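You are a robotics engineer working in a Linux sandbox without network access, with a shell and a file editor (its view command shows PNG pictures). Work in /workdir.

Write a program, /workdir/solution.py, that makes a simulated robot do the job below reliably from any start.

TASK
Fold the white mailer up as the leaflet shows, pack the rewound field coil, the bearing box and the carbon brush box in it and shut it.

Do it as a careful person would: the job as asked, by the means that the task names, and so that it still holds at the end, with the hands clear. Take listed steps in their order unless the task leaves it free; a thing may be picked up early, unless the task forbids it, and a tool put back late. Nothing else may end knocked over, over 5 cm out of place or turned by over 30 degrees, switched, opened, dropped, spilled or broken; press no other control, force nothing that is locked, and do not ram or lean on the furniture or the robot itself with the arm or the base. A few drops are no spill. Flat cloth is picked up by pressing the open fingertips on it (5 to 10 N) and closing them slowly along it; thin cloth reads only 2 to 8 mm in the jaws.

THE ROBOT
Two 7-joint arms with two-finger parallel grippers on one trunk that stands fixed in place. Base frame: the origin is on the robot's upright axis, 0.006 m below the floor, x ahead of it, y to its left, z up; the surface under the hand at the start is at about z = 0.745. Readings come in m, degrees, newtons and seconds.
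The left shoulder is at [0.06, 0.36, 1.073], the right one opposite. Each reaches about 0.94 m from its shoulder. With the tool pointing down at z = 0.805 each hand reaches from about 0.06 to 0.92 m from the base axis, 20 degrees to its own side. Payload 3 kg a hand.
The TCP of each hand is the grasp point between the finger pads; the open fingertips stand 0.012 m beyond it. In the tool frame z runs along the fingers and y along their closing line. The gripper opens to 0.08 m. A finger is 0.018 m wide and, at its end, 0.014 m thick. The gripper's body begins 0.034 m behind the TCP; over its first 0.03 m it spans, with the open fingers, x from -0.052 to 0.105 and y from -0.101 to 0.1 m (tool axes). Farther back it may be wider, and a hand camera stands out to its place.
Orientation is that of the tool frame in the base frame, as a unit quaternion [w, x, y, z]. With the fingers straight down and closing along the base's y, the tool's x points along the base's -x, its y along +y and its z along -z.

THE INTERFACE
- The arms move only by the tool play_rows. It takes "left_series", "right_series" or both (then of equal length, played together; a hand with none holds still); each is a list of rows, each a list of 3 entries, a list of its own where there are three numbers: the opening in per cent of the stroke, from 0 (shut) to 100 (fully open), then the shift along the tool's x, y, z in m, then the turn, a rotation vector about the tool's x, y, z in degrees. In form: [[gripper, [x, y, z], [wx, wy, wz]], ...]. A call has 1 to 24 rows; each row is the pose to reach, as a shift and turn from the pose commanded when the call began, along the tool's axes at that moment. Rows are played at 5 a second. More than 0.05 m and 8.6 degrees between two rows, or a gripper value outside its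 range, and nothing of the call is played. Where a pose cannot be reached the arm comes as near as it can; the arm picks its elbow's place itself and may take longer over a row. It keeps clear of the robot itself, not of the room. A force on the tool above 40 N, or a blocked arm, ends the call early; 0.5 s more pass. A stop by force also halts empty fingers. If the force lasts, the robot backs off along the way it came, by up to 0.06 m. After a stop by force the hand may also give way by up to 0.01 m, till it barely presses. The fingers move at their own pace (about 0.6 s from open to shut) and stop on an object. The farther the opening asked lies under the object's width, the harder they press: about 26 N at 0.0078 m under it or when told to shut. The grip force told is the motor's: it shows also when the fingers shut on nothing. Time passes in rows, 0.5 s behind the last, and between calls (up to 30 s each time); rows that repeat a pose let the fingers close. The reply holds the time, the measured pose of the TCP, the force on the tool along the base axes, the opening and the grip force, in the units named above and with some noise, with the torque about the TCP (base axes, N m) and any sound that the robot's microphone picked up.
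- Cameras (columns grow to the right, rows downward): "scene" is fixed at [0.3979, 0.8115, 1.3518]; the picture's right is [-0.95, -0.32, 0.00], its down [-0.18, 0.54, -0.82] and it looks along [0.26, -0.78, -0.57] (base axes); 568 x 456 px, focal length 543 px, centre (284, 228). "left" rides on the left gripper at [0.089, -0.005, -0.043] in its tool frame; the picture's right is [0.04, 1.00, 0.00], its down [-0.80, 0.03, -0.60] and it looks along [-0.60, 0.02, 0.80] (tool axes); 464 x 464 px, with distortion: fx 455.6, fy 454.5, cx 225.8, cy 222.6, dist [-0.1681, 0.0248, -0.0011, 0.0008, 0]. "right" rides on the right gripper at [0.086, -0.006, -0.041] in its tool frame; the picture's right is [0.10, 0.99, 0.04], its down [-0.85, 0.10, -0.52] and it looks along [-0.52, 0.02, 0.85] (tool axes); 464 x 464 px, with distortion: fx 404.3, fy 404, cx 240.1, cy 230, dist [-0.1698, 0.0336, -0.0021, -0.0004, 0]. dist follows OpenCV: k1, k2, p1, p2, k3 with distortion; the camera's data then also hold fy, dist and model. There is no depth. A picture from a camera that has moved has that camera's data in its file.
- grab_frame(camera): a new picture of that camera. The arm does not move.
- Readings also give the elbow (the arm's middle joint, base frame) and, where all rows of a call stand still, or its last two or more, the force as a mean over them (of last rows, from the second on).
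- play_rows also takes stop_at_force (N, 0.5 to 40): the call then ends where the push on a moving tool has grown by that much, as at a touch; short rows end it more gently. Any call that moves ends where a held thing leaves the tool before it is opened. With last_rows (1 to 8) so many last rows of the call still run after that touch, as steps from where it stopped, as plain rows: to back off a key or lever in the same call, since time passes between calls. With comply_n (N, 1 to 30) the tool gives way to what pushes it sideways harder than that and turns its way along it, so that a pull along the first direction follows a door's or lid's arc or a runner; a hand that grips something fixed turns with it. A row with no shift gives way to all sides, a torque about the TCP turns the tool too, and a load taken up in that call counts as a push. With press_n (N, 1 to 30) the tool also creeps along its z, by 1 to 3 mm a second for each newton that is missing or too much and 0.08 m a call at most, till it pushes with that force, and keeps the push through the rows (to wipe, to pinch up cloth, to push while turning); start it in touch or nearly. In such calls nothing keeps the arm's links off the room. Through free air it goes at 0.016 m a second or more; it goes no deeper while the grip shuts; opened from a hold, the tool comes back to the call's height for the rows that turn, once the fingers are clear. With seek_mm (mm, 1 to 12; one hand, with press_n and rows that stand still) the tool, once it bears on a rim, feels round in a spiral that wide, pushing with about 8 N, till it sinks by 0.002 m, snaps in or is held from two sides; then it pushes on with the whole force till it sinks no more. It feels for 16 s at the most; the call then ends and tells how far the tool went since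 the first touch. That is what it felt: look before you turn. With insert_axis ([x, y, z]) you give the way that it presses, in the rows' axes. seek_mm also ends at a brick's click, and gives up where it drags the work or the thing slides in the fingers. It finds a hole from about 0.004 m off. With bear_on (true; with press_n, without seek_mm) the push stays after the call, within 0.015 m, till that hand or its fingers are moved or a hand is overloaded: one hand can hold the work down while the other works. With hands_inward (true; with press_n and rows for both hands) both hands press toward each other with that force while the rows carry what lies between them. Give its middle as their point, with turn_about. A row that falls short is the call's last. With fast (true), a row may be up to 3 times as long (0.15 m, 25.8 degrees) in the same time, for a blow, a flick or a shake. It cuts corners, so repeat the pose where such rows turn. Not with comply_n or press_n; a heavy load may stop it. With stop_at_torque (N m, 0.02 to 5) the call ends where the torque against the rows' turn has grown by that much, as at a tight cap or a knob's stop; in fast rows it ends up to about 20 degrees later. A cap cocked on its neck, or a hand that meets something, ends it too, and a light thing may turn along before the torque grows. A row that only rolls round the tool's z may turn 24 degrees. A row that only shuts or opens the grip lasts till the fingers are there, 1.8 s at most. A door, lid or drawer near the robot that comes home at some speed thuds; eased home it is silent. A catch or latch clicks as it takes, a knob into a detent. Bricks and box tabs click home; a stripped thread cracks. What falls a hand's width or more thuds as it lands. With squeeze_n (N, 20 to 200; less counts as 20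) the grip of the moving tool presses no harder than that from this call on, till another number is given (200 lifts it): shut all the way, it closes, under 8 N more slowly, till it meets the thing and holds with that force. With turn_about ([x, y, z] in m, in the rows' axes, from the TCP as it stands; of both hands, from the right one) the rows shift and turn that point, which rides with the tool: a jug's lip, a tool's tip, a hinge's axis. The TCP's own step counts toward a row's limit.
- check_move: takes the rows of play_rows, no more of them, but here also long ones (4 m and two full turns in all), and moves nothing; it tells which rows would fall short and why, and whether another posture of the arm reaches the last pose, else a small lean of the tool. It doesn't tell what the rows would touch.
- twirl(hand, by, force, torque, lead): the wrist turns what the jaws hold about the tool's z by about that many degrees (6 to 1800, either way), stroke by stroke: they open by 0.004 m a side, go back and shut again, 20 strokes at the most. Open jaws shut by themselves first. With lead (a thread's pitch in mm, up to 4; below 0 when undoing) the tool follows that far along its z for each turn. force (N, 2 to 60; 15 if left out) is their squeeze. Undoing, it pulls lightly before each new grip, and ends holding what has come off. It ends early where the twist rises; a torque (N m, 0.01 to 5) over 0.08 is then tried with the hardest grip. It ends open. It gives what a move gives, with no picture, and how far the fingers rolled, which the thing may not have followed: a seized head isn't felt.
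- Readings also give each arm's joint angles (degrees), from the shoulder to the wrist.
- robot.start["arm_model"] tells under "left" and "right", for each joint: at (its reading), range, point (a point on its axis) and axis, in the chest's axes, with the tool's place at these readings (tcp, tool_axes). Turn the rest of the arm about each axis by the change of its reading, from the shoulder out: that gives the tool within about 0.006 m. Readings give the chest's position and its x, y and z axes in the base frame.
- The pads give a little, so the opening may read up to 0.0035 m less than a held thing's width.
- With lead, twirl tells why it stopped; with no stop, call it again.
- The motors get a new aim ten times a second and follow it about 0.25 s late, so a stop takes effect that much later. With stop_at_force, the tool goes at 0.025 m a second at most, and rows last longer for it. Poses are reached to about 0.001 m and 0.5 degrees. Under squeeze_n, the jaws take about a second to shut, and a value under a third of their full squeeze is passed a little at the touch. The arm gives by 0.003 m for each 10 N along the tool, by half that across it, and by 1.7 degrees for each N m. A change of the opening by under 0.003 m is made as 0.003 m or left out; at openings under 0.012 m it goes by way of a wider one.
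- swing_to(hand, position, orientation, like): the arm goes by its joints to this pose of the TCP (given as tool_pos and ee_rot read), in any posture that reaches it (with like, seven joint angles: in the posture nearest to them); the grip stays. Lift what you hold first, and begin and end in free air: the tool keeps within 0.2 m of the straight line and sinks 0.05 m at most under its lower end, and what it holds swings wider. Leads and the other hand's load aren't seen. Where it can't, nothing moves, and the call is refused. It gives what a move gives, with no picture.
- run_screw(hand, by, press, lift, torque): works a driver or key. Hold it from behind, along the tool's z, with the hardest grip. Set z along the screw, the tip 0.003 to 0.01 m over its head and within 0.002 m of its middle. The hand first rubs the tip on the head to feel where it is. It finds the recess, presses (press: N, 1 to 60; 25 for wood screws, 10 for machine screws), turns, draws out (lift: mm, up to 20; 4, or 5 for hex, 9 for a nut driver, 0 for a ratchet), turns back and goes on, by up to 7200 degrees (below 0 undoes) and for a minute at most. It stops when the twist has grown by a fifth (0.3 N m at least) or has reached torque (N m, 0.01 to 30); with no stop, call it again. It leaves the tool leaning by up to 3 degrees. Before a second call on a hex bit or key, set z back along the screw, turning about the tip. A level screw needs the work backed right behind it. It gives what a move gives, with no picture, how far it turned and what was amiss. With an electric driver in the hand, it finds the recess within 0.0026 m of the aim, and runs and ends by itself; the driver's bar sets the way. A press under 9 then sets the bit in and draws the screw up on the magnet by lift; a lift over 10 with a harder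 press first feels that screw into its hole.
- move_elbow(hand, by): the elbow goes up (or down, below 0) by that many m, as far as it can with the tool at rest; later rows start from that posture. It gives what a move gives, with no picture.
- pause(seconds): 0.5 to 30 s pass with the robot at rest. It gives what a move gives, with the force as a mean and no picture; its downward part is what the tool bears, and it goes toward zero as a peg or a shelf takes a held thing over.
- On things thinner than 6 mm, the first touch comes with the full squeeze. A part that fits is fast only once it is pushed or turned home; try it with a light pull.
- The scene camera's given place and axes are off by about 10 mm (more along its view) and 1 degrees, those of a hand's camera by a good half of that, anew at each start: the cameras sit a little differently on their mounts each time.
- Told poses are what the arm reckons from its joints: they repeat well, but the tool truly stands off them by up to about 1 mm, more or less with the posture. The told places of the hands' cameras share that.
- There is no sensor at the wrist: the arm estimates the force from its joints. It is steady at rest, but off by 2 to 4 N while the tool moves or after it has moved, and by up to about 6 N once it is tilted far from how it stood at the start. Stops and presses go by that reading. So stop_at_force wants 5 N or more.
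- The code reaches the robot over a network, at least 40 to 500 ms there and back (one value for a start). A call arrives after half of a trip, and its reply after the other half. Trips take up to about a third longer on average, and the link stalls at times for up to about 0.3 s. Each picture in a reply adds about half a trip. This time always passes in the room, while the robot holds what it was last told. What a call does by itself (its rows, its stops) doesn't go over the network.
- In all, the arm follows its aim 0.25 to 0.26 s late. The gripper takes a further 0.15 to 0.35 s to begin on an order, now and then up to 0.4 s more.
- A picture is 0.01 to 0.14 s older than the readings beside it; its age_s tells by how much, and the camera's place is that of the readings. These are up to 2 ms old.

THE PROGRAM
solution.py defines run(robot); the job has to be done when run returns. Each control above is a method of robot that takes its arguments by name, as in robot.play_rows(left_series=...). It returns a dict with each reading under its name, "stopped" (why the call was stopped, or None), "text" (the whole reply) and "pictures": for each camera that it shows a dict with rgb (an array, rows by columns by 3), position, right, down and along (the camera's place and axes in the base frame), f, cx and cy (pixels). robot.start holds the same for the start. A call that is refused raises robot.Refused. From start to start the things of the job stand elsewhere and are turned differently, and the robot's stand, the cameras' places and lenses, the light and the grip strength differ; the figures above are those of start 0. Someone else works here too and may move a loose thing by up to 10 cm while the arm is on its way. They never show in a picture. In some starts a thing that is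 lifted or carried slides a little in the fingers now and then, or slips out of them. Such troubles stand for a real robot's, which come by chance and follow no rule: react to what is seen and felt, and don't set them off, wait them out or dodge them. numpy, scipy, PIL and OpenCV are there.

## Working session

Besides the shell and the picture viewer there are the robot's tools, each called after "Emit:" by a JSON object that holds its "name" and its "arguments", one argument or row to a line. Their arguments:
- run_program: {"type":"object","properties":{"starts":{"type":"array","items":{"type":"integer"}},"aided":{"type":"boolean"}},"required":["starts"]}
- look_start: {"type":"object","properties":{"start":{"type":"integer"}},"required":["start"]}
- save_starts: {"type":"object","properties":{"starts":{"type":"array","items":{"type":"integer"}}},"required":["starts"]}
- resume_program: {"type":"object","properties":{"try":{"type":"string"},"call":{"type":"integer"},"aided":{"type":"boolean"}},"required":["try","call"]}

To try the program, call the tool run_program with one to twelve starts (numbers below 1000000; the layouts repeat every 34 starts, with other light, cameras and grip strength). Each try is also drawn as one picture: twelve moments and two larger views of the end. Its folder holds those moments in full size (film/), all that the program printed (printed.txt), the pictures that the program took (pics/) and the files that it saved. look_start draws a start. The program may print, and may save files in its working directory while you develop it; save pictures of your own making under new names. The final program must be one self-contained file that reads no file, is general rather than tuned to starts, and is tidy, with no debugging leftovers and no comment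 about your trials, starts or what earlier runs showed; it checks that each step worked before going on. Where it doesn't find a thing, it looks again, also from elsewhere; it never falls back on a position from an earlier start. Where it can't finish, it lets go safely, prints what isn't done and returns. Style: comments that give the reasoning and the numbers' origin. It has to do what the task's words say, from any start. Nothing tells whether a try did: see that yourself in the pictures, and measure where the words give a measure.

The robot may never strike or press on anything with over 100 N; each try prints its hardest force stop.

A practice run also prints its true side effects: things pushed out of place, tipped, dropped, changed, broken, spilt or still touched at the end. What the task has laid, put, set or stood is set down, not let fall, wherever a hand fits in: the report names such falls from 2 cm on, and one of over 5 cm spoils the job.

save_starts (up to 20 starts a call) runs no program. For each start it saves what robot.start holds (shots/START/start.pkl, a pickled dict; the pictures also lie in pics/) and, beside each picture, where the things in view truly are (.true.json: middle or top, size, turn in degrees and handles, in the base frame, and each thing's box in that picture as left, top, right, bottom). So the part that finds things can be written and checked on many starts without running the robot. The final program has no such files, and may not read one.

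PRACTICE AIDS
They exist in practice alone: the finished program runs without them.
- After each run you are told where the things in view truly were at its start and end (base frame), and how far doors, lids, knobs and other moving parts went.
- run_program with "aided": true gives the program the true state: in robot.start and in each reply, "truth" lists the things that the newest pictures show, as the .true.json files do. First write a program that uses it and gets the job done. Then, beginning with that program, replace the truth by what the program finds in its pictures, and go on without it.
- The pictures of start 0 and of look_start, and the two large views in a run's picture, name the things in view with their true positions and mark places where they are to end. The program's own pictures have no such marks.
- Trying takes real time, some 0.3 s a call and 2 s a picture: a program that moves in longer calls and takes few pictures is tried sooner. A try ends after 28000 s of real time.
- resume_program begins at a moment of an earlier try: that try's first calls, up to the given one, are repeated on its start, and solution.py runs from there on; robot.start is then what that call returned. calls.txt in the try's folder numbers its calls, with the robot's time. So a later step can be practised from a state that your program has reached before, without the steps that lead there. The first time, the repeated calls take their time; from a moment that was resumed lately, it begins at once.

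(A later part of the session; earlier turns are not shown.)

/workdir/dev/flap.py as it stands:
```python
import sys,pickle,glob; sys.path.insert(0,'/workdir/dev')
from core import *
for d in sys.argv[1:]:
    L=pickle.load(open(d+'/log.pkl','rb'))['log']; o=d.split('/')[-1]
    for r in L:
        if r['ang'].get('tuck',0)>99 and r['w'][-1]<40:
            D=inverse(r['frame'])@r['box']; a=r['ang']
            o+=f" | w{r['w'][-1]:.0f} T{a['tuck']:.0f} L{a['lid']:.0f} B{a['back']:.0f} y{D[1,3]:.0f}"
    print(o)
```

Emit:
{"name": "run_program", "arguments": {
  "starts": [34,35,36,37,38,39,41,43],
  "aided": true
}}

```text
start 34: the program ran to its end; ended at 706 s after 332 calls; force stops 0; side effects: none; picture: runs/088_start34/film.png
truly, at the start (base frame, m): white mailer middle [0.568, 0.105, 0.747], turned -121.0 degrees; rewound field coil middle [0.58, -0.238, 0.755], turned 170.0 degrees; white mailer inside top [0.572, 0.103, 0.748], turned -121.0 degrees; bearing box middle [0.807, 0.404, 0.754], turned 81.0 degrees; carbon brush box middle [0.709, -0.158, 0.754], turned -80.0 degrees; white mailer right back ear middle [0.583, -0.047, 0.747], turned to 0.0 degrees (shut 90.0, open 0.0); white mailer right lid wing middle [0.67, -0.085, 0.747], turned to 0.0 degrees (shut 90.0, open 0.0); white mailer right inner wall middle [0.465, -0.065, 0.747], turned to 0.0 degrees (shut 90.0, open 0.0); white mailer right wall top middle [0.483, -0.036, 0.747], turned to 0.0 degrees (shut 90.0, open 0.0); white mailer right outer wall middle [0.501, -0.006, 0.747], turned to 0.0 degrees (shut 90.0, open 0.0); white mailer front wall middle [0.489, 0.153, 0.747], turned to 0.0 degrees (shut 90.0, open 0.0); white mailer left front ear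 middle [0.553, 0.257, 0.747], turned to -0.0 degrees (shut 90.0, open 0.0); white mailer back wall middle [0.648, 0.057, 0.747], turned to -0.0 degrees (shut 90.0, open 0.0); white mailer lid middle [0.726, 0.009, 0.747], turned to -0.0 degrees (shut 90.0, open 0.0); white mailer left outer wall middle [0.636, 0.216, 0.747], turned to 0.0 degrees (shut 90.0, open 0.0); white mailer right front ear middle [0.427, 0.048, 0.747], turned to -0.0 degrees (shut 90.0, open 0.0)
truly, at the end (base frame, m): white mailer left wall top middle [0.524, 0.099, 0.81], turned to 89.7 degrees (shut 90.0, open 0.0); white mailer right wall top middle [0.532, -0.091, 0.81], turned to 89.7 degrees (shut 90.0, open 0.0); white mailer left lid wing middle [0.524, 0.09, 0.785], turned to 92.6 degrees (shut 90.0, open 0.0); white mailer right lid wing middle [0.532, -0.077, 0.785], turned to 102.8 degrees (shut 90.0, open 0.0); white mailer left outer wall middle [0.524, 0.103, 0.779], turned to 89.6 degrees (shut 90.0, open 0.0); white mailer right outer wall middle [0.532, -0.094, 0.779], turned to 89.6 degrees (shut 90.0, open 0.0); white mailer left inner wall middle [0.524, 0.096, 0.779], turned to 89.6 degrees (shut 90.0, open 0.0); white mailer right inner wall middle [0.532, -0.087, 0.779], turned to 89.7 degrees (shut 90.0, open 0.0); white mailer lid middle [0.528, 0.004, 0.808], turned to 90.6 degrees (shut 90.0, open 0.0); white mailer tuck flap middle [0.469, 0.002, 0.778], turned to 89.0 degrees (shut 90.0, open 0.0); white mailer front wall middle [0.466, 0.002, 0.778], turned to 89.2 degrees (shut 90.0, open 0.0); white mailer back wall middle [0.589, 0.007, 0.779], turned to 91.2 degrees (shut 90.0, open 0.0)
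truly, parts that move: white mailer right back ear turns from 90 (shut) to 0 (open) degrees: 0 at the start, -0.4 to 135.1 on the way, 89.6 at the end; white mailer right lid wing turns from 90 (shut) to 0 (open) degrees: 0 at the start, 0 to 172 on the way, 102.8 at the end; white mailer right inner wall turns from 90 (shut) to 0 (open) degrees: 0 at the start, 0 to 109 on the way, 89.7 at the end; white mailer right wall top turns from 90 (shut) to 0 (open) degrees: 0 at the start, -0.1 to 99.4 on the way, 89.7 at the end; white mailer right outer wall turns from 90 (shut) to 0 (open) degrees: 0 at the start, -0.3 to 92 on the way, 89.6 at the end; white mailer front wall turns from 90 (shut) to 0 (open) degrees: 0 at the start, 0 to 133.7 on the way, 89.2 at the end; white mailer left front ear turns from 90 (shut) to 0 (open) degrees: -0 at the start, -0 to 161.5 on the way, 89.5 at the end; white mailer back wall turns from 90 (shut) to 0 (open) degrees: -0 at the start, -0 to 91.2 on the way, 91.2 at the end
The mailer is folded, packed and shut.

start 35: the program ran to its end; ended at 840 s after 360 calls; force stops 0; side effects: none; picture: runs/088_start35/film.png
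truly, at the start (base frame, m): white mailer middle [0.734, 0.108, 0.744], turned 97.0 degrees; rewound field coil middle [0.611, 0.308, 0.752], turned 174.0 degrees; white mailer inside top [0.73, 0.108, 0.746], turned 97.0 degrees; bearing box middle [0.642, -0.301, 0.752], turned -50.0 degrees; carbon brush box middle [0.559, -0.231, 0.751], turned 47.0 degrees; white mailer right back ear middle [0.627, 0.218, 0.744], turned to -0.0 degrees (shut 90.0, open 0.0); white mailer right lid wing middle [0.536, 0.194, 0.744], turned to -0.0 degrees (shut 90.0, open 0.0); white mailer right inner wall middle [0.708, 0.306, 0.744], turned to -0.0 degrees (shut 90.0, open 0.0); white mailer right wall top middle [0.713, 0.272, 0.744], turned to -0.0 degrees (shut 90.0, open 0.0); white mailer right outer wall middle [0.717, 0.237, 0.744], turned to 0.0 degrees (shut 90.0, open 0.0); white mailer back wall middle [0.642, 0.096, 0.744], turned to 0.0 degrees (shut 90.0, open 0.0); white mailer lid middle [0.551, 0.084, 0.744], turned to -0.0 degrees (shut 90.0, open 0.0); white mailer right front ear middle [0.809, 0.241, 0.744], turned to -0.0 degrees (shut 90.0, open 0.0); white mailer tuck flap middle [0.464, 0.073, 0.744], turned to 0.0 degrees (shut 90.0, open 0.0); white mailer left lid wing middle [0.564, -0.025, 0.744], turned to -0.0 degrees (shut 90.0, open 0.0); white mailer front wall middle [0.826, 0.12, 0.744], turned to -0.0 degrees (shut 90.0, open 0.0)
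truly, at the end (base frame, m): white mailer right wall top middle [0.538, -0.092, 0.807], turned to 88.5 degrees (shut 90.0, open 0.0); white mailer left wall top middle [0.531, 0.099, 0.807], turned to 88.6 degrees (shut 90.0, open 0.0); white mailer left lid wing middle [0.532, 0.089, 0.782], turned to 93.0 degrees (shut 90.0, open 0.0); white mailer right lid wing middle [0.538, -0.078, 0.782], turned to 103.0 degrees (shut 90.0, open 0.0); white mailer right outer wall middle [0.538, -0.095, 0.776], turned to 89.6 degrees (shut 90.0, open 0.0); white mailer left outer wall middle [0.531, 0.102, 0.776], turned to 89.6 degrees (shut 90.0, open 0.0); white mailer right inner wall middle [0.538, -0.088, 0.776], turned to 90.9 degrees (shut 90.0, open 0.0); white mailer left inner wall middle [0.531, 0.095, 0.776], turned to 90.8 degrees (shut 90.0, open 0.0); white mailer lid middle [0.535, 0.004, 0.805], turned to 91.1 degrees (shut 90.0, open 0.0); white mailer front wall middle [0.473, 0.001, 0.776], turned to 89.2 degrees (shut 90.0, open 0.0); white mailer tuck flap middle [0.476, 0.001, 0.775], turned to 88.5 degrees (shut 90.0, open 0.0); white mailer back wall middle [0.596, 0.006, 0.776], turned to 91.1 degrees (shut 90.0, open 0.0)
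truly, parts that move: white mailer right back ear turns from 90 (shut) to 0 (open) degrees: -0 at the start, -0.1 to 133.8 on the way, 89.6 at the end; white mailer right lid wing turns from 90 (shut) to 0 (open) degrees: -0 at the start, -0 to 172 on the way, 103 at the end; white mailer right inner wall turns from 90 (shut) to 0 (open) degrees: -0 at the start, -0 to 109.6 on the way, 90.9 at the end; white mailer right wall top turns from 90 (shut) to 0 (open) degrees: -0 at the start, -0.1 to 99.2 on the way, 88.5 at the end; white mailer right outer wall turns from 90 (shut) to 0 (open) degrees: 0 at the start, -0.1 to 91.4 on the way, 89.6 at the end; white mailer back wall turns from 90 (shut) to 0 (open) degrees: 0 at the start, 0 to 91.1 on the way, 91.1 at the end; white mailer lid turns from 90 (shut) to 0 (open) degrees: -0 at the start, -1.2 to 91.1 on the way, 91.1 at the end; white mailer right front ear turns from 90 (shut) to 0 (open) degrees: -0 at the start, -0 to 133.2 on the way, 89.5 at the end
While making room where the bearing box lies: the right hand does not hold the bearing box
The mailer is folded, packed and shut.

start 36: the program ran to its end; ended at 742 s after 359 calls; force stops 2, the hardest at 56 N; side effects: none; picture: runs/088_start36/film.png
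truly, at the start (base frame, m): white mailer middle [0.499, 0.012, 0.75], turned -59.0 degrees; rewound field coil middle [0.597, 0.431, 0.758], turned 102.0 degrees; white mailer inside top [0.503, 0.015, 0.751], turned -59.0 degrees; bearing box middle [0.655, -0.156, 0.76], turned 67.0 degrees; carbon brush box middle [0.469, -0.304, 0.757], turned -70.0 degrees; white mailer right inner wall middle [0.601, -0.159, 0.75], turned to -0.0 degrees (shut 90.0, open 0.0); white mailer right front ear middle [0.483, -0.14, 0.75], turned to -0.0 degrees (shut 90.0, open 0.0); white mailer right wall top middle [0.583, -0.129, 0.75], turned to -0.0 degrees (shut 90.0, open 0.0); white mailer left back ear middle [0.516, 0.165, 0.75], turned to 0.0 degrees (shut 90.0, open 0.0); white mailer right outer wall middle [0.565, -0.099, 0.75], turned to 0.0 degrees (shut 90.0, open 0.0); white mailer left inner wall middle [0.398, 0.184, 0.75], turned to -0.0 degrees (shut 90.0, open 0.0); white mailer left wall top middle [0.415, 0.154, 0.75], turned to -0.0 degrees (shut 90.0, open 0.0); white mailer left outer wall middle [0.433, 0.124, 0.75], turned to 0.0 degrees (shut 90.0, open 0.0); white mailer left lid wing middle [0.603, 0.202, 0.75], turned to 0.0 degrees (shut 90.0, open 0.0); white mailer right back ear middle [0.641, -0.046, 0.75], turned to 0.0 degrees (shut 90.0, open 0.0); white mailer back wall middle [0.58, 0.06, 0.75], turned to 0.0 degrees (shut 90.0, open 0.0)
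truly, at the end (base frame, m): white mailer left wall top middle [0.489, 0.079, 0.813], turned to 88.7 degrees (shut 90.0, open 0.0); white mailer right wall top middle [0.476, -0.111, 0.813], turned to 89.4 degrees (shut 90.0, open 0.0); white mailer left lid wing middle [0.489, 0.07, 0.787], turned to 92.9 degrees (shut 90.0, open 0.0); white mailer right lid wing middle [0.477, -0.098, 0.788], turned to 102.8 degrees (shut 90.0, open 0.0); white mailer right outer wall middle [0.476, -0.114, 0.781], turned to 89.6 degrees (shut 90.0, open 0.0); white mailer left outer wall middle [0.489, 0.082, 0.781], turned to 89.6 degrees (shut 90.0, open 0.0); white mailer left inner wall middle [0.489, 0.075, 0.782], turned to 90.7 degrees (shut 90.0, open 0.0); white mailer right inner wall middle [0.476, -0.107, 0.782], turned to 90.0 degrees (shut 90.0, open 0.0); white mailer lid middle [0.483, -0.016, 0.811], turned to 90.8 degrees (shut 90.0, open 0.0); white mailer front wall middle [0.421, -0.012, 0.781], turned to 89.2 degrees (shut 90.0, open 0.0); white mailer tuck flap middle [0.424, -0.012, 0.78], turned to 88.8 degrees (shut 90.0, open 0.0); white mailer back wall middle [0.543, -0.02, 0.781], turned to 91.2 degrees (shut 90.0, open 0.0)
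truly, parts that move: white mailer right inner wall turns from 90 (shut) to 0 (open) degrees: -0 at the start, -0 to 107.5 on the way, 90 at the end; white mailer right front ear turns from 90 (shut) to 0 (open) degrees: -0 at the start, -0 to 133.1 on the way, 89.5 at the end; white mailer right wall top turns from 90 (shut) to 0 (open) degrees: -0 at the start, -0.1 to 99.3 on the way, 89.4 at the end; white mailer left back ear turns from 90 (shut) to 0 (open) degrees: 0 at the start, -0.1 to 162.3 on the way, 89.6 at the end; white mailer right outer wall turns from 90 (shut) to 0 (open) degrees: 0 at the start, -0.1 to 91.6 on the way, 89.6 at the end; white mailer left inner wall turns from 90 (shut) to 0 (open) degrees: -0 at the start, -0 to 109.8 on the way, 90.7 at the end; white mailer left wall top turns from 90 (shut) to 0 (open) degrees: -0 at the start, -0.1 to 99.2 on the way, 88.7 at the end; white mailer left outer wall turns from 90 (shut) to 0 (open) degrees: 0 at the start, -0.7 to 90.4 on the way, 89.6 at the end
While locking the left wall: stopped in row 4 (right hand): the force on the tool passed its limit at 56 N (the readings are from after the stop); the commanded pose is now the measured one
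The mailer is folded, packed and shut.

start 37: the program ran to its end; ended at 836 s after 381 calls; force stops 3, the hardest at 49 N; side effects: none; picture: runs/088_start37/film.png
truly, at the start (base frame, m): white mailer middle [0.573, 0.029, 0.738], turned -86.0 degrees; rewound field coil middle [0.665, 0.396, 0.746], turned -65.0 degrees; white mailer inside top [0.577, 0.029, 0.739], turned -86.0 degrees; bearing box middle [0.654, -0.335, 0.745], turned 16.0 degrees; carbon brush box middle [0.542, -0.275, 0.745], turned -79.0 degrees; white mailer left outer wall middle [0.565, 0.159, 0.738], turned to 0.0 degrees (shut 90.0, open 0.0); white mailer left wall top middle [0.562, 0.193, 0.738], turned to 0.0 degrees (shut 90.0, open 0.0); white mailer left front ear middle [0.474, 0.145, 0.738], turned to -0.0 degrees (shut 90.0, open 0.0); white mailer left inner wall middle [0.56, 0.228, 0.738], turned to 0.0 degrees (shut 90.0, open 0.0); white mailer left back ear middle [0.657, 0.157, 0.738], turned to 0.0 degrees (shut 90.0, open 0.0); white mailer front wall middle [0.481, 0.023, 0.738], turned to 0.0 degrees (shut 90.0, open 0.0); white mailer back wall middle [0.666, 0.035, 0.738], turned to -0.0 degrees (shut 90.0, open 0.0); white mailer right inner wall middle [0.587, -0.17, 0.738], turned to 0.0 degrees (shut 90.0, open 0.0); white mailer left lid wing middle [0.751, 0.152, 0.738], turned to 0.0 degrees (shut 90.0, open 0.0); white mailer right wall top middle [0.585, -0.136, 0.738], turned to 0.0 degrees (shut 90.0, open 0.0); white mailer right front ear middle [0.49, -0.099, 0.738], turned to -0.0 degrees (shut 90.0, open 0.0)
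truly, at the end (base frame, m): white mailer left wall top middle [0.516, 0.11, 0.801], turned to 90.2 degrees (shut 90.0, open 0.0); white mailer left outer wall middle [0.515, 0.113, 0.77], turned to 89.6 degrees (shut 90.0, open 0.0)
truly, parts that move: white mailer left outer wall turns from 90 (shut) to 0 (open) degrees: 0 at the start, -1.7 to 90.4 on the way, 89.6 at the end; white mailer left wall top turns from 90 (shut) to 0 (open) degrees: 0 at the start, -0.1 to 99.4 on the way, 90.2 at the end; white mailer left front ear turns from 90 (shut) to 0 (open) degrees: -0 at the start, -0.2 to 160.7 on the way, 89.5 at the end; white mailer left inner wall turns from 90 (shut) to 0 (open) degrees: 0 at the start, 0 to 105.5 on the way, 89.1 at the end; white mailer left back ear turns from 90 (shut) to 0 (open) degrees: 0 at the start, 0 to 157.4 on the way, 89.6 at the end; white mailer front wall turns from 90 (shut) to 0 (open) degrees: 0 at the start, 0 to 133.3 on the way, 89.4 at the end; white mailer back wall turns from 90 (shut) to 0 (open) degrees: -0 at the start, -0 to 90.7 on the way, 90.7 at the end; white mailer right inner wall turns from 90 (shut) to 0 (open) degrees: 0 at the start, -0.1 to 110.3 on the way, 90.5 at the end
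While shutting the lid: something keeps the lid from going home
While shutting the lid: stopped in row 4 (left hand): the force on the tool passed its limit at 45 N (the readings are from after the stop); the commanded pose is now the measured one
While shutting the lid: stopped in row 4 (left hand): the force on the tool passed its limit at 49 N (the readings are from after the stop); the commanded pose is now the measured one
While shutting the lid: stopped in row 4 (left hand): the force on the tool passed its limit at 49 N (the readings are from after the stop); the commanded pose is now the measured one
Not done: shutting the lid

start 38: the program ran to its end; ended at 737 s after 337 calls; force stops 0; side effects: none; picture: runs/088_start38/film.png
truly, at the start (base frame, m): white mailer middle [0.463, 0.027, 0.736], turned -60.0 degrees; rewound field coil middle [0.479, 0.279, 0.743], turned 36.0 degrees; white mailer inside top [0.466, 0.029, 0.737], turned -60.0 degrees; bearing box middle [0.574, -0.281, 0.743], turned 50.0 degrees; carbon brush box middle [0.467, -0.427, 0.744], turned 14.0 degrees; white mailer left lid wing middle [0.57, 0.214, 0.736], turned to 0.0 degrees (shut 90.0, open 0.0); white mailer lid middle [0.623, 0.118, 0.736], turned to -0.0 degrees (shut 90.0, open 0.0); white mailer tuck flap middle [0.7, 0.161, 0.736], turned to -0.0 degrees (shut 90.0, open 0.0); white mailer left back ear middle [0.482, 0.179, 0.736], turned to 0.0 degrees (shut 90.0, open 0.0); white mailer back wall middle [0.544, 0.073, 0.736], turned to -0.0 degrees (shut 90.0, open 0.0); white mailer right inner wall middle [0.561, -0.146, 0.736], turned to 0.0 degrees (shut 90.0, open 0.0); white mailer right front ear middle [0.444, -0.125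, 0.736], turned to -0.0 degrees (shut 90.0, open 0.0); white mailer right wall top middle [0.544, -0.116, 0.736], turned to 0.0 degrees (shut 90.0, open 0.0); white mailer right lid wing middle [0.679, 0.022, 0.736], turned to 0.0 degrees (shut 90.0, open 0.0); white mailer left outer wall middle [0.399, 0.14, 0.736], turned to 0.0 degrees (shut 90.0, open 0.0); white mailer right outer wall middle [0.527, -0.086, 0.736], turned to 0.0 degrees (shut 90.0, open 0.0)
truly, at the end (base frame, m): white mailer right wall top middle [0.448, -0.088, 0.799], turned to 89.0 degrees (shut 90.0, open 0.0); white mailer left wall top middle [0.437, 0.102, 0.799], turned to 89.8 degrees (shut 90.0, open 0.0); white mailer left lid wing middle [0.438, 0.092, 0.773], turned to 93.6 degrees (shut 90.0, open 0.0); white mailer right lid wing middle [0.447, -0.075, 0.774], turned to 102.9 degrees (shut 90.0, open 0.0); white mailer right outer wall middle [0.448, -0.091, 0.768], turned to 89.6 degrees (shut 90.0, open 0.0); white mailer left outer wall middle [0.437, 0.105, 0.768], turned to 89.6 degrees (shut 90.0, open 0.0); white mailer right inner wall middle [0.448, -0.084, 0.768], turned to 90.3 degrees (shut 90.0, open 0.0); white mailer left inner wall middle [0.437, 0.098, 0.768], turned to 89.5 degrees (shut 90.0, open 0.0); white mailer lid middle [0.443, 0.007, 0.797], turned to 91.0 degrees (shut 90.0, open 0.0); white mailer front wall middle [0.381, 0.004, 0.767], turned to 89.2 degrees (shut 90.0, open 0.0); white mailer tuck flap middle [0.384, 0.004, 0.766], turned to 88.6 degrees (shut 90.0, open 0.0); white mailer back wall middle [0.503, 0.011, 0.768], turned to 91.2 degrees (shut 90.0, open 0.0)
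truly, parts that move: white mailer left lid wing turns from 90 (shut) to 0 (open) degrees: 0 at the start, -0.4 to 172 on the way, 93.6 at the end; white mailer lid turns from 90 (shut) to 0 (open) degrees: -0 at the start, -1.7 to 91 on the way, 91 at the end; white mailer tuck flap turns from 90 (shut) to 0 (open) degrees: -0 at the start, -1.3 to 115.2 on the way, 88.6 at the end; white mailer left back ear turns from 90 (shut) to 0 (open) degrees: 0 at the start, 0 to 160.9 on the way, 89.5 at the end; white mailer back wall turns from 90 (shut) to 0 (open) degrees: -0 at the start, -0 to 91.2 on the way, 91.2 at the end; white mailer right inner wall turns from 90 (shut) to 0 (open) degrees: 0 at the start, 0 to 110.1 on the way, 90.3 at the end; white mailer right front ear turns from 90 (shut) to 0 (open) degrees: -0 at the start, -0 to 133.4 on the way, 89.5 at the end; white mailer right wall top turns from 90 (shut) to 0 (open) degrees: 0 at the start, -0.1 to 99.2 on the way, 89 at the end
The mailer is folded, packed and shut.

start 39: the program ran to its end; ended at 851 s after 380 calls; force stops 0; side effects: none; picture: runs/088_start39/film.png
truly, at the start (base frame, m): white mailer middle [0.415, -0.077, 0.743], turned -65.0 degrees; rewound field coil middle [0.454, 0.406, 0.75], turned 53.0 degrees; white mailer inside top [0.418, -0.075, 0.745], turned -65.0 degrees; bearing box middle [0.374, -0.344, 0.751], turned -121.0 degrees; carbon brush box middle [0.474, -0.284, 0.753], turned 17.0 degrees; white mailer right inner wall middle [0.497, -0.258, 0.743], turned to 0.0 degrees (shut 90.0, open 0.0); white mailer right wall top middle [0.483, -0.227, 0.743], turned to -0.0 degrees (shut 90.0, open 0.0); white mailer tuck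 flap middle [0.662, 0.037, 0.743], turned to -0.0 degrees (shut 90.0, open 0.0); mailer leaflet middle [0.866, -0.028, 0.874], turned -88.0 degrees; white mailer right outer wall middle [0.469, -0.195, 0.743], turned to -0.0 degrees (shut 90.0, open 0.0); white mailer right front ear middle [0.382, -0.226, 0.743], turned to -0.0 degrees (shut 90.0, open 0.0); white mailer left lid wing middle [0.537, 0.101, 0.743], turned to 0.0 degrees (shut 90.0, open 0.0); white mailer lid middle [0.582, 0.0, 0.743], turned to -0.0 degrees (shut 90.0, open 0.0); white mailer right back ear middle [0.549, -0.15, 0.743], turned to 0.0 degrees (shut 90.0, open 0.0); white mailer right lid wing middle [0.629, -0.1, 0.743], turned to 0.0 degrees (shut 90.0, open 0.0); white mailer left back ear middle [0.447, 0.073, 0.743], turned to 0.0 degrees (shut 90.0, open 0.0)
truly, at the end (base frame, m): white mailer left wall top middle [0.43, 0.1, 0.806], turned to 90.1 degrees (shut 90.0, open 0.0); white mailer right wall top middle [0.437, -0.09, 0.806], turned to 89.3 degrees (shut 90.0, open 0.0); white mailer left lid wing middle [0.431, 0.091, 0.78], turned to 93.7 degrees (shut 90.0, open 0.0); white mailer left outer wall middle [0.43, 0.104, 0.775], turned to 89.6 degrees (shut 90.0, open 0.0); white mailer left inner wall middle [0.43, 0.097, 0.775], turned to 89.2 degrees (shut 90.0, open 0.0); white mailer right lid wing middle [0.437, -0.076, 0.781], turned to 102.9 degrees (shut 90.0, open 0.0); white mailer right outer wall middle [0.437, -0.093, 0.775], turned to 89.6 degrees (shut 90.0, open 0.0); white mailer right inner wall middle [0.437, -0.086, 0.775], turned to 90.0 degrees (shut 90.0, open 0.0); white mailer lid middle [0.434, 0.005, 0.804], turned to 91.0 degrees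 (shut 90.0, open 0.0); white mailer front wall middle [0.372, 0.003, 0.774], turned to 89.2 degrees (shut 90.0, open 0.0); white mailer tuck flap middle [0.375, 0.003, 0.773], turned to 88.6 degrees (shut 90.0, open 0.0); white mailer back wall middle [0.494, 0.007, 0.775], turned to 91.2 degrees (shut 90.0, open 0.0)
truly, parts that move: white mailer right inner wall turns from 90 (shut) to 0 (open) degrees: 0 at the start, 0 to 105.1 on the way, 90 at the end; white mailer right wall top turns from 90 (shut) to 0 (open) degrees: -0 at the start, -0.1 to 99.4 on the way, 89.3 at the end; white mailer tuck flap turns from 90 (shut) to 0 (open) degrees: -0 at the start, -0.1 to 115.2 on the way, 88.6 at the end; white mailer right outer wall turns from 90 (shut) to 0 (open) degrees: -0 at the start, -0 to 91.8 on the way, 89.6 at the end; white mailer right front ear turns from 90 (shut) to 0 (open) degrees: -0 at the start, -0 to 133 on the way, 89.5 at the end; white mailer left lid wing turns from 90 (shut) to 0 (open) degrees: 0 at the start, -0.2 to 172 on the way, 93.7 at the end; white mailer lid turns from 90 (shut) to 0 (open) degrees: -0 at the start, -2.1 to 91 on the way, 91 at the end; white mailer right back ear turns from 90 (shut) to 0 (open) degrees: 0 at the start, -0.6 to 125.2 on the way, 89.6 at the end
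While packing the carbon brush box: the right hand does not hold the carbon brush box
While packing the carbon brush box: the right hand does not hold the carbon brush box
While packing the carbon brush box: the right hand does not hold the carbon brush box
The mailer is folded, packed and shut.

start 41: the program ran to its end; ended at 792 s after 374 calls; force stops 3, the hardest at 50 N; side effects: none; picture: runs/088_start41/film.png
truly, at the start (base frame, m): white mailer middle [0.584, 0.042, 0.74], turned -122.0 degrees; rewound field coil middle [0.544, 0.424, 0.747], turned 119.0 degrees; white mailer inside top [0.588, 0.04, 0.741], turned -122.0 degrees; bearing box middle [0.677, -0.129, 0.75], turned -9.0 degrees; carbon brush box middle [0.524, -0.247, 0.748], turned -141.0 degrees; white mailer left front ear middle [0.572, 0.194, 0.74], turned to -0.0 degrees (shut 90.0, open 0.0); white mailer front wall middle [0.506, 0.091, 0.74], turned to 0.0 degrees (shut 90.0, open 0.0); white mailer left outer wall middle [0.654, 0.152, 0.74], turned to -0.0 degrees (shut 90.0, open 0.0); white mailer left wall top middle [0.672, 0.181, 0.74], turned to -0.0 degrees (shut 90.0, open 0.0); white mailer right inner wall middle [0.478, -0.126, 0.74], turned to 0.0 degrees (shut 90.0, open 0.0); white mailer right wall top middle [0.496, -0.097, 0.74], turned to -0.0 degrees (shut 90.0, open 0.0); white mailer right front ear middle [0.441, -0.013, 0.739], turned to 0.0 degrees (shut 90.0, open 0.0); white mailer right outer wall middle [0.515, -0.068, 0.74], turned to 0.0 degrees (shut 90.0, open 0.0); white mailer left inner wall middle [0.69, 0.21, 0.74], turned to -0.0 degrees (shut 90.0, open 0.0); white mailer right back ear middle [0.597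, -0.11, 0.74], turned to 0.0 degrees (shut 90.0, open 0.0); white mailer left back ear middle [0.727, 0.097, 0.739], turned to 0.0 degrees (shut 90.0, open 0.0)
truly, at the end (base frame, m): white mailer left wall top middle [0.52, 0.104, 0.803], turned to 89.0 degrees (shut 90.0, open 0.0); white mailer right wall top middle [0.52, -0.087, 0.803], turned to 89.4 degrees (shut 90.0, open 0.0)
truly, parts that move: white mailer left front ear turns from 90 (shut) to 0 (open) degrees: -0 at the start, -0.3 to 159.9 on the way, 89.5 at the end; white mailer front wall turns from 90 (shut) to 0 (open) degrees: 0 at the start, 0 to 134.1 on the way, 89.5 at the end; white mailer left outer wall turns from 90 (shut) to 0 (open) degrees: -0 at the start, -3.6 to 90.4 on the way, 89.6 at the end; white mailer left wall top turns from 90 (shut) to 0 (open) degrees: -0 at the start, -0.1 to 99.3 on the way, 89 at the end; white mailer right inner wall turns from 90 (shut) to 0 (open) degrees: 0 at the start, 0 to 109.5 on the way, 90 at the end; white mailer right wall top turns from 90 (shut) to 0 (open) degrees: -0 at the start, -0.1 to 99.4 on the way, 89.4 at the end; white mailer right front ear turns from 90 (shut) to 0 (open) degrees: 0 at the start, -0.1 to 133 on the way, 89.5 at the end; white mailer right outer wall turns from 90 (shut) to 0 (open) degrees: 0 at the start, -0.6 to 91.7 on the way, 89.6 at the end
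While packing the rewound field coil: the left hand does not hold the rewound field coil
While shutting the lid: something keeps the lid from going home
While shutting the lid: stopped in row 4 (left hand): the force on the tool passed its limit at 48 N (the readings are from after the stop); the commanded pose is now the measured one
While shutting the lid: stopped in row 4 (left hand): the force on the tool passed its limit at 50 N (the readings are from after the stop); the commanded pose is now the measured one
While shutting the lid: stopped in row 4 (left hand): the force on the tool passed its limit at 47 N (the readings are from after the stop); the commanded pose is now the measured one
Not done: shutting the lid

start 43: the program ran to its end; ended at 917 s after 422 calls; force stops 4, the hardest at 52 N; side effects: none; picture: runs/088_start43/film.png
truly, at the start (base frame, m): white mailer middle [0.511, 0.266, 0.734], turned 149.0 degrees; rewound field coil middle [0.594, 0.032, 0.742], turned -121.0 degrees; white mailer inside top [0.509, 0.263, 0.736], turned 149.0 degrees; bearing box middle [0.528, 0.502, 0.741], turned 89.0 degrees; carbon brush box middle [0.627, -0.132, 0.742], turned -176.0 degrees; white mailer right outer wall middle [0.4, 0.334, 0.734], turned to -0.0 degrees (shut 90.0, open 0.0); white mailer right wall top middle [0.37, 0.352, 0.734], turned to -0.0 degrees (shut 90.0, open 0.0); white mailer right back ear middle [0.359, 0.252, 0.734], turned to -0.0 degrees (shut 90.0, open 0.0); white mailer right inner wall middle [0.341, 0.37, 0.734], turned to -0.0 degrees (shut 90.0, open 0.0); white mailer right front ear middle [0.454, 0.408, 0.734], turned to -0.0 degrees (shut 90.0, open 0.0); white mailer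 back wall middle [0.462, 0.187, 0.734], turned to -0.0 degrees (shut 90.0, open 0.0); white mailer left lid wing middle [0.509, 0.051, 0.734], turned to -0.0 degrees (shut 90.0, open 0.0); white mailer front wall middle [0.559, 0.346, 0.734], turned to -0.0 degrees (shut 90.0, open 0.0); white mailer left back ear middle [0.568, 0.124, 0.734], turned to -0.0 degrees (shut 90.0, open 0.0); white mailer right lid wing middle [0.32, 0.165, 0.734], turned to -0.0 degrees (shut 90.0, open 0.0); white mailer left inner wall middle [0.681, 0.163, 0.734], turned to -0.0 degrees (shut 90.0, open 0.0)
truly, at the end (base frame, m): white mailer left wall top middle [0.451, 0.104, 0.798], turned to 88.6 degrees (shut 90.0, open 0.0); white mailer right wall top middle [0.463, -0.086, 0.797], turned to 90.2 degrees (shut 90.0, open 0.0); scrap tray middle [0.682, -0.46, 0.745], turned -134.0 degrees; white mailer left outer wall middle [0.451, 0.107, 0.766], turned to 89.6 degrees (shut 90.0, open 0.0); white mailer left lid wing middle [0.453, 0.094, 0.772], turned to 93.3 degrees (shut 90.0, open 0.0)
truly, parts that move: white mailer right outer wall turns from 90 (shut) to 0 (open) degrees: -0 at the start, -0.3 to 91.9 on the way, 89.6 at the end; white mailer right wall top turns from 90 (shut) to 0 (open) degrees: -0 at the start, -0.1 to 99.3 on the way, 90.2 at the end; white mailer right back ear turns from 90 (shut) to 0 (open) degrees: -0 at the start, -0.1 to 135.8 on the way, 89.5 at the end; white mailer right inner wall turns from 90 (shut) to 0 (open) degrees: -0 at the start, -0 to 105.5 on the way, 89.1 at the end; white mailer right front ear turns from 90 (shut) to 0 (open) degrees: -0 at the start, -0.1 to 133.7 on the way, 89.5 at the end; white mailer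 back wall turns from 90 (shut) to 0 (open) degrees: -0 at the start, -0 to 91 on the way, 90.7 at the end; white mailer left lid wing turns from 90 (shut) to 0 (open) degrees: -0 at the start, -0 to 172 on the way, 93.3 at the end; white mailer front wall turns from 90 (shut) to 0 (open) degrees: -0 at the start, -0 to 134.1 on the way, 89.3 at the end
While making room where the rewound field coil lies: the left hand does not hold the rewound field coil
While packing the bearing box: the left hand does not hold the bearing box
While shutting the lid: something keeps the lid from going home
While shutting the lid: stopped in row 4 (left hand): the force on the tool passed its limit at 50 N (the readings are from after the stop); the commanded pose is now the measured one
While shutting the lid: stopped in row 4 (left hand): the force on the tool passed its limit at 52 N (the readings are from after the stop); the commanded pose is now the measured one
While shutting the lid: stopped in row 4 (left hand): the force on the tool passed its limit at 46 N (the readings are from after the stop); the commanded pose is now the measured one
Not done: shutting the lid
```

```bash
cd /workdir; for s in 37 41 43 34; do echo "-- $s"; grep "tuck_in\|lean_on\|leave_wall\|shut_lid" runs/088_start$s/out.txt | sed -n 3,13p | cut -c1-150; done; python3 dev/flap.py runs/088* | awk -F'|' '{print $1,$NF}'
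```

```text
-- 37
330 tuck_in:49 L[0,48,169 F0,-1,5 g38.1] box 1,0,0/0,0,0 T=104
332 tuck_in:50 L[-1,49,169 F1,2,7 g31.8/2N] R[56,58,135 F0,-7,-5 g6.4/34N] box 1,-1,0/0,0,-1 T=110
336 lean_on_wall:13 R[94,0,84 F0,-3,2 g50.3] 
337 lean_on_wall:14 R[94,1,73 F0,-3,16 g50.3] 
338 tuck_in:55 L[-1,-39,82 F-3,-3,8 g31.6/2N] box -1,-2,0/0,0,-4 L=76
339 tuck_in:57 L[1,-57,84 F0,-1,3 g60.1/2N] R[94,0,67 F0,-1,1 g50.1] box -6,-28,0/0,0,1 L=67 T=103
340 leave_wall:18 R[184,-1,98 F-1,-1,1 g50.3] box -5,-28,0/0,0,1 
341 shut_lid:71 L[1,-60,68 F-5,-3,24 g59.2] L=84 T=95
342 shut_lid:73 L[0,-61,118 F1,-1,0 g59.6] box -6,-28,0/0,0,1 
-- 41
323 tuck_in:49 L[0,47,169 F-3,-2,6 g38.4/2N] box 1,1,-1/0,0,0 T=103
324 tuck_in:50 L[0,48,168 F-1,0,5 g34.8/4N] box 0,1,-1/0,0,0 T=108
329 lean_on_wall:13 R[94,0,83 F0,2,2 g49.6] L=1
330 lean_on_wall:14 R[93,2,73 F0,0,16 g49.6] 
331 tuck_in:55 L[-1,-39,82 F-5,-4,7 g33.2] box -3,-3,-1/0,0,-5 L=75
332 tuck_in:57 L[0,-57,83 F0,2,2 g60.6] R[95,1,67 F1,0,2 g49.6] box -6,-28,-1/0,0,0 L=67 T=103
333 leave_wall:18 R[185,0,97 F-2,0,2 g49.6] 
334 shut_lid:71 L[0,-60,68 F-6,-4,28 g59.6] L=84 T=95
335 shut_lid:73 L[0,-61,116 F0,-1,1 g60.0] 
-- 43
371 tuck_in:49 L[0,48,168 F-3,2,7 g38.0] R[57,59,136 F-1,-1,-5 g6.5/28N] box 1,1,0/0,0,0 T=106
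372 tuck_in:50 L[0,49,168 F-2,3,5 g34.3/4N] box 1,0,1/0,0,0 T=110
377 lean_on_wall:13 R[95,0,83 F-2,1,-6 g50.0] 
378 lean_on_wall:14 R[94,2,73 F-1,1,13 g50.0] 
379 tuck_in:55 L[0,-38,83 F-3,-3,7 g32.5] box -2,1,0/0,0,-5 L=76
380 tuck_in:57 L[0,-56,85 F0,-1,1 g60.2/2N] R[94,0,67 F-3,2,-5 g50.0] box -5,-29,0/0,0,0 T=106 L=66 B=91
381 leave_wall:18 R[185,0,97 F-2,1,-6 g50.0] 
382 shut_lid:71 L[0,-60,68 F-7,0,28 g59.2] box -6,-29,0/0,0,0 T=95 L=84
383 shut_lid:73 L[0,-61,117 F0,0,0 g59.7] box -5,-29,0/0,0,0 
-- 34
317 tuck_in:49 L[1,46,168 F0,0,6 g38.2/2N] box 1,1,0/0,0,1 T=104
318 tuck_in:50 L[0,48,168 F1,1,5 g31.8/4N] box 1,0,0/0,0,0 T=111
322 lean_on_wall:13 R[94,-1,83 F-2,3,0 g50.4] box 1,-1,0/0,0,-1 
323 lean_on_wall:14 R[94,0,74 F-2,3,15 g50.4] 
324 tuck_in:55 L[-1,-39,82 F0,-5,1 g33.4/3N] L=73 T=115
325 tuck_in:57 L[-1,-56,85 F1,-1,0 g60.5] B=91 T=102
326 leave_wall:18 R[185,-1,98 F-2,3,-2 g50.4] 
327 shut_lid:71 L[0,-60,59 F2,-1,0 g60.5] L=91 T=89
328 shut_lid:73 L[-1,-61,118 F2,0,-2 g60.5] 
088_start34   w33 T115 L73 B90 y-1
088_start35   w32 T115 L74 B89 y-2
088_start36   w32 T115 L74 B89 y-1
088_start37   w32 T115 L76 B88 y-2
088_start38   w33 T115 L75 B89 y-2
088_start39   w33 T115 L74 B89 y-1
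088_start41   w33 T115 L75 B88 y-3
088_start43   w32 T113 L76 B89 y1
```

```bash
cd /workdir && python3 - <<'E'
import cv2,glob,numpy as np
ims=[]
for d in ['088_start37','088_start41','088_start43']:
    fs=sorted(glob.glob(f'runs/{d}/pics/*.png'))
    ims.append(np.vstack([cv2.imread(f)[60:400] for f in (fs[-8],fs[-1])]))
cv2.imwrite('tmp/a.png',np.hstack(ims))
E
```

```text
(no output)
```

View /workdir/tmp/a.png

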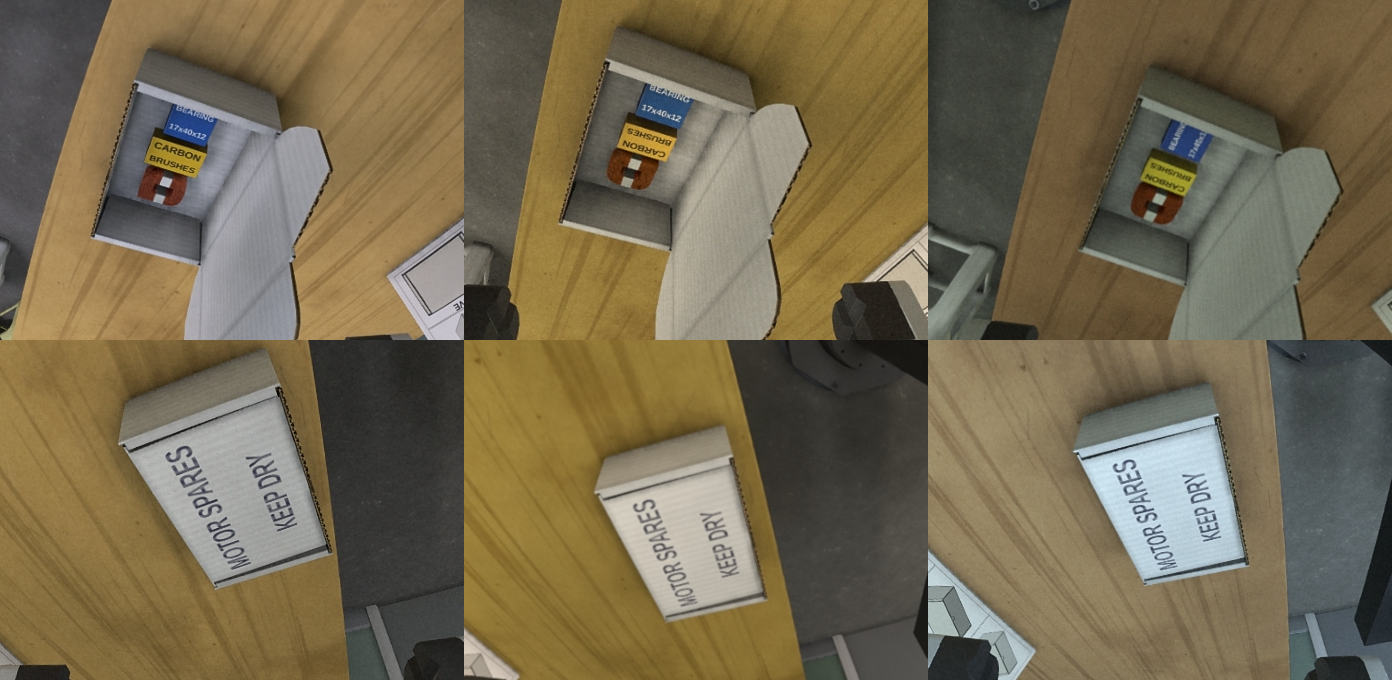

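```bash
cd /workdir && ./rg 088_start37 349 356 | cut -c1-170; echo; grep -B8 -A3 "passed its limit" runs/088_start36/out.txt | grep -v let_go | cut -c1-190; ./sm 8 | sed -n '/start36/,/start37/p' | cut -c1-170; echo; grep -B4 "^## While" runs/088_start39/out.txt | cut -c1-150
```

```text
349 views_from:44 L[-169,-30,297 F0,0,0 g79.7] R[169,-30,298 F1,0,-1 g79.9] 
== 351 watch q0.91 6s moved -8,-30,1d err 1.9,1.6,-0.3/-0.3 L=84 T=90(95) lw=90 rw=90(103)
352 pinch_front_wall:96 L[-55,-62,65 F0,-1,2 g69.6] box 2,2,0/0,0,0 L=90 T=90
   ! 353 {'stopped': 'stopped in row 4 (left hand): the force on the tool passed its limit at 45 N (the readings are from after the stop); the commanded pose is now the m
353 pinch_front_wall:97 L[-54,-60,61 F1,2,3 g69.4] 
## While shutting the lid: stopped in row 4 (left hand): the force on the tool passed its limit at 45 N (the readings are from after the stop); the commanded pose is now 
354 let_go:55 L[-54,-61,61 F0,1,5 g79.4] box 2,2,0/0,0,-1 
355 let_go:58 L[-54,-64,145 F1,0,0 g79.5] 
356 let_go:60 L[-411,-83,324 F1,0,0 g79.5] box 2,2,0/0,0,0 

1 views_from:44 L[-250,379,488 F0,0,-1 g80.1] R[250,378,488 F-2,-1,0 g80.1]
4 views_from:44 L[-250,378,488 F1,-1,-1 g80.1] R[250,378,488 F-1,0,0 g80.1]
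7 views_from:44 L[-251,379,488 F0,-1,0 g80.1] R[250,378,488 F-1,0,-1 g80.1]
== 9 calibrate at -13,498,31d err 1.2,0.4,3.5/0.4
10 feel_bench:53 L[-420,400,318 F0,-1,0 g80.1] R[196,399,32 F1,0,0 g0.0/27N] box 1,1,4/0,0,0 
   ! 11 {'stopped': 'stopped in row 22 (right hand): the force on the tool passed its limit at 40 N (the readings are from after the stop); the commanded pose is now the measured one'}
11 feel_bench:54 R[196,400,3 F0,0,-1 g0.0] 
12 feel_bench:54 R[196,400,3 F1,0,5 g0.0] 
13 feel_bench:54 R[196,400,3 F0,1,-1 g0.0] 
--
211 lock_second_side:50 L[-65,3,42 F-7,3,-1 g71.8] box 3,1,4/3,1,-1 lfe=160 lw=-1 lbe=162
212 lock_second_side:51 L[-64,1,42 F-5,2,-1 g48.4] box 2,2,5/3,1,-1 lfe=150 lbe=145
213 lock_second_side:52 L[-156,1,43 F-2,-1,1 g48.6] R[57,-63,43 F0,0,1 g2.9/34N] box -1,-2,1/1,1,0 lfe=88 lbe=86
214 get_under_side:19 L[-260,1,36 F-1,-1,0 g0.0/26N] box -1,-2,1/0,0,0 
   ! 215 {'stopped': 'stopped in row 4 (right hand): the held thing left the tool; the commanded pose is now the measured one'}
   ! 216 {'stopped': 'stopped in row 1 (right hand): the held thing left the tool; the commanded pose is now the measured one'}
217 get_under_side:20 R[64,-62,77 F-1,0,-1 g0.0/26N] box 12,-3,0/0,0,-1 
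218 get_under_side:21 L[-205,0,31 F-2,0,1 g0.0/26N] 
   ! 219 {'stopped': 'stopped in row 4 (right hand): the force on the tool passed its limit at 56 N (the readings are from after the stop); the commanded pose is now the measured one'}
219 get_under_side:22 R[62,-61,69 F-3,0,4 g0.0/26N] box 11,-3,0/0,0,-1 
## While locking the left wall: stopped in row 4 (right hand): the force on the tool passed its limit at 56 N (the readings are from after the stop); the commanded pose is now the measured o
/workdir/runs/088_start36/
   ! 11 {'stopped': 'stopped in row 22 (right hand): the force on the tool passed its limit at 40 N (the readings are from after the stop); the commanded pose is now the 
== 74 watch q0.93 0s moved 0,0,-0d err -0.2,0.2,0.2/0.2 
== 87 watch q0.78 1s moved 0,2,-0d err -0.2,-0.2,0.2/0.2 F=68
== 111 watch q0.64 1s moved -1,0,0d err -0.3,0.4,0.2/-0.1 B=63
== 124 watch q0.69 2s moved 0,1,0d err -0.1,0.0,0.2/0.6 F=61 B=57 rfe=72 rbe=70
== 138 watch q0.75 2s moved 0,0,-0d err -0.4,0.9,0.2/-0.3 lfe=77 lbe=74
== 157 watch q0.68 2s moved 5,8,-4d err 0.1,1.4,0.2/0.3 F=69 ro=46
   ! 190 {'heard': 'click, click'}
== 204 watch q0.58 2s moved 0,0,-0d err -0.1,1.0,0.2/0.7 F=96(89) B=88 lfe=71 lbe=72(68) rfe=90 rbe=90 ro=89 rt=90 ri=90
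   ! 219 {'stopped': 'stopped in row 4 (right hand): the force on the tool passed its limit at 56 N (the readings are from after the stop); the commanded pose is now the 
## While locking the left wall: stopped in row 4 (right hand): the force on the tool passed its limit at 56 N (the readings are from after the stop); the commanded pose i
== 228 watch q0.67 5s moved 13,-8,-2d err 0.2,0.4,0.2/-0.2 F=89 lfe=90 lbe=93(86)
   ! 257 {'heard': 'click, click'}
== 267 watch q0.53 2s moved 2,0,-0d err -0.6,0.3,0.2/-0.0 F=96(89) lo=89 lt=90 li=90
== 320 watch q0.54 0s moved 0,0,0d err -0.5,0.4,0.2/-0.2 F=96(89)
== 359 watch q0.66 1s moved -1,-3,-1d err -0.3,2.3,0.2/-0.0 F=96(89) L=91 T=90 lw=90 rw=90(103)
## The mailer is folded, packed and shut.
/workdir/runs/088_start37/

289 pick_up:5 R[412,474,7 F1,1,0 g59.6] 
290 pick_up:7 R[412,474,7 F1,1,0 g31.4/20N] 
   ! 291 {'stopped': 'stopped in row 4 (right hand): the held thing left the tool; the commanded pose is now the measured one'}
292 pick_up:9 R[413,474,46 F1,1,1 g3.7] 
## While packing the carbon brush box: the right hand does not hold the carbon brush box
--
== 300 look brush 412,474,90 err -1,0,0d
301 pick_up:4 R[412,473,29 F2,1,0 g59.6] box 0,1,-1/0,0,0 
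302 pick_up:5 R[412,473,7 F2,1,0 g59.6] 
303 pick_up:7 R[412,473,7 F2,1,-1 g0.0] 
## While packing the carbon brush box: the right hand does not hold the carbon brush box
--
314 pick_up:7 R[349,539,7 F1,1,0 g51.4/19N] 
315 pick_up:9 R[349,539,45 F2,0,-2 g51.4/19N] 
   ! 316 {'stopped': 'stopped in row 4 (right hand): the held thing left the tool; the commanded pose is now the measured one'}
317 pack:48 R[-2,-3,97 F-1,1,-1 g0.0/8N] 
## While packing the carbon brush box: the right hand does not hold the carbon brush box
```

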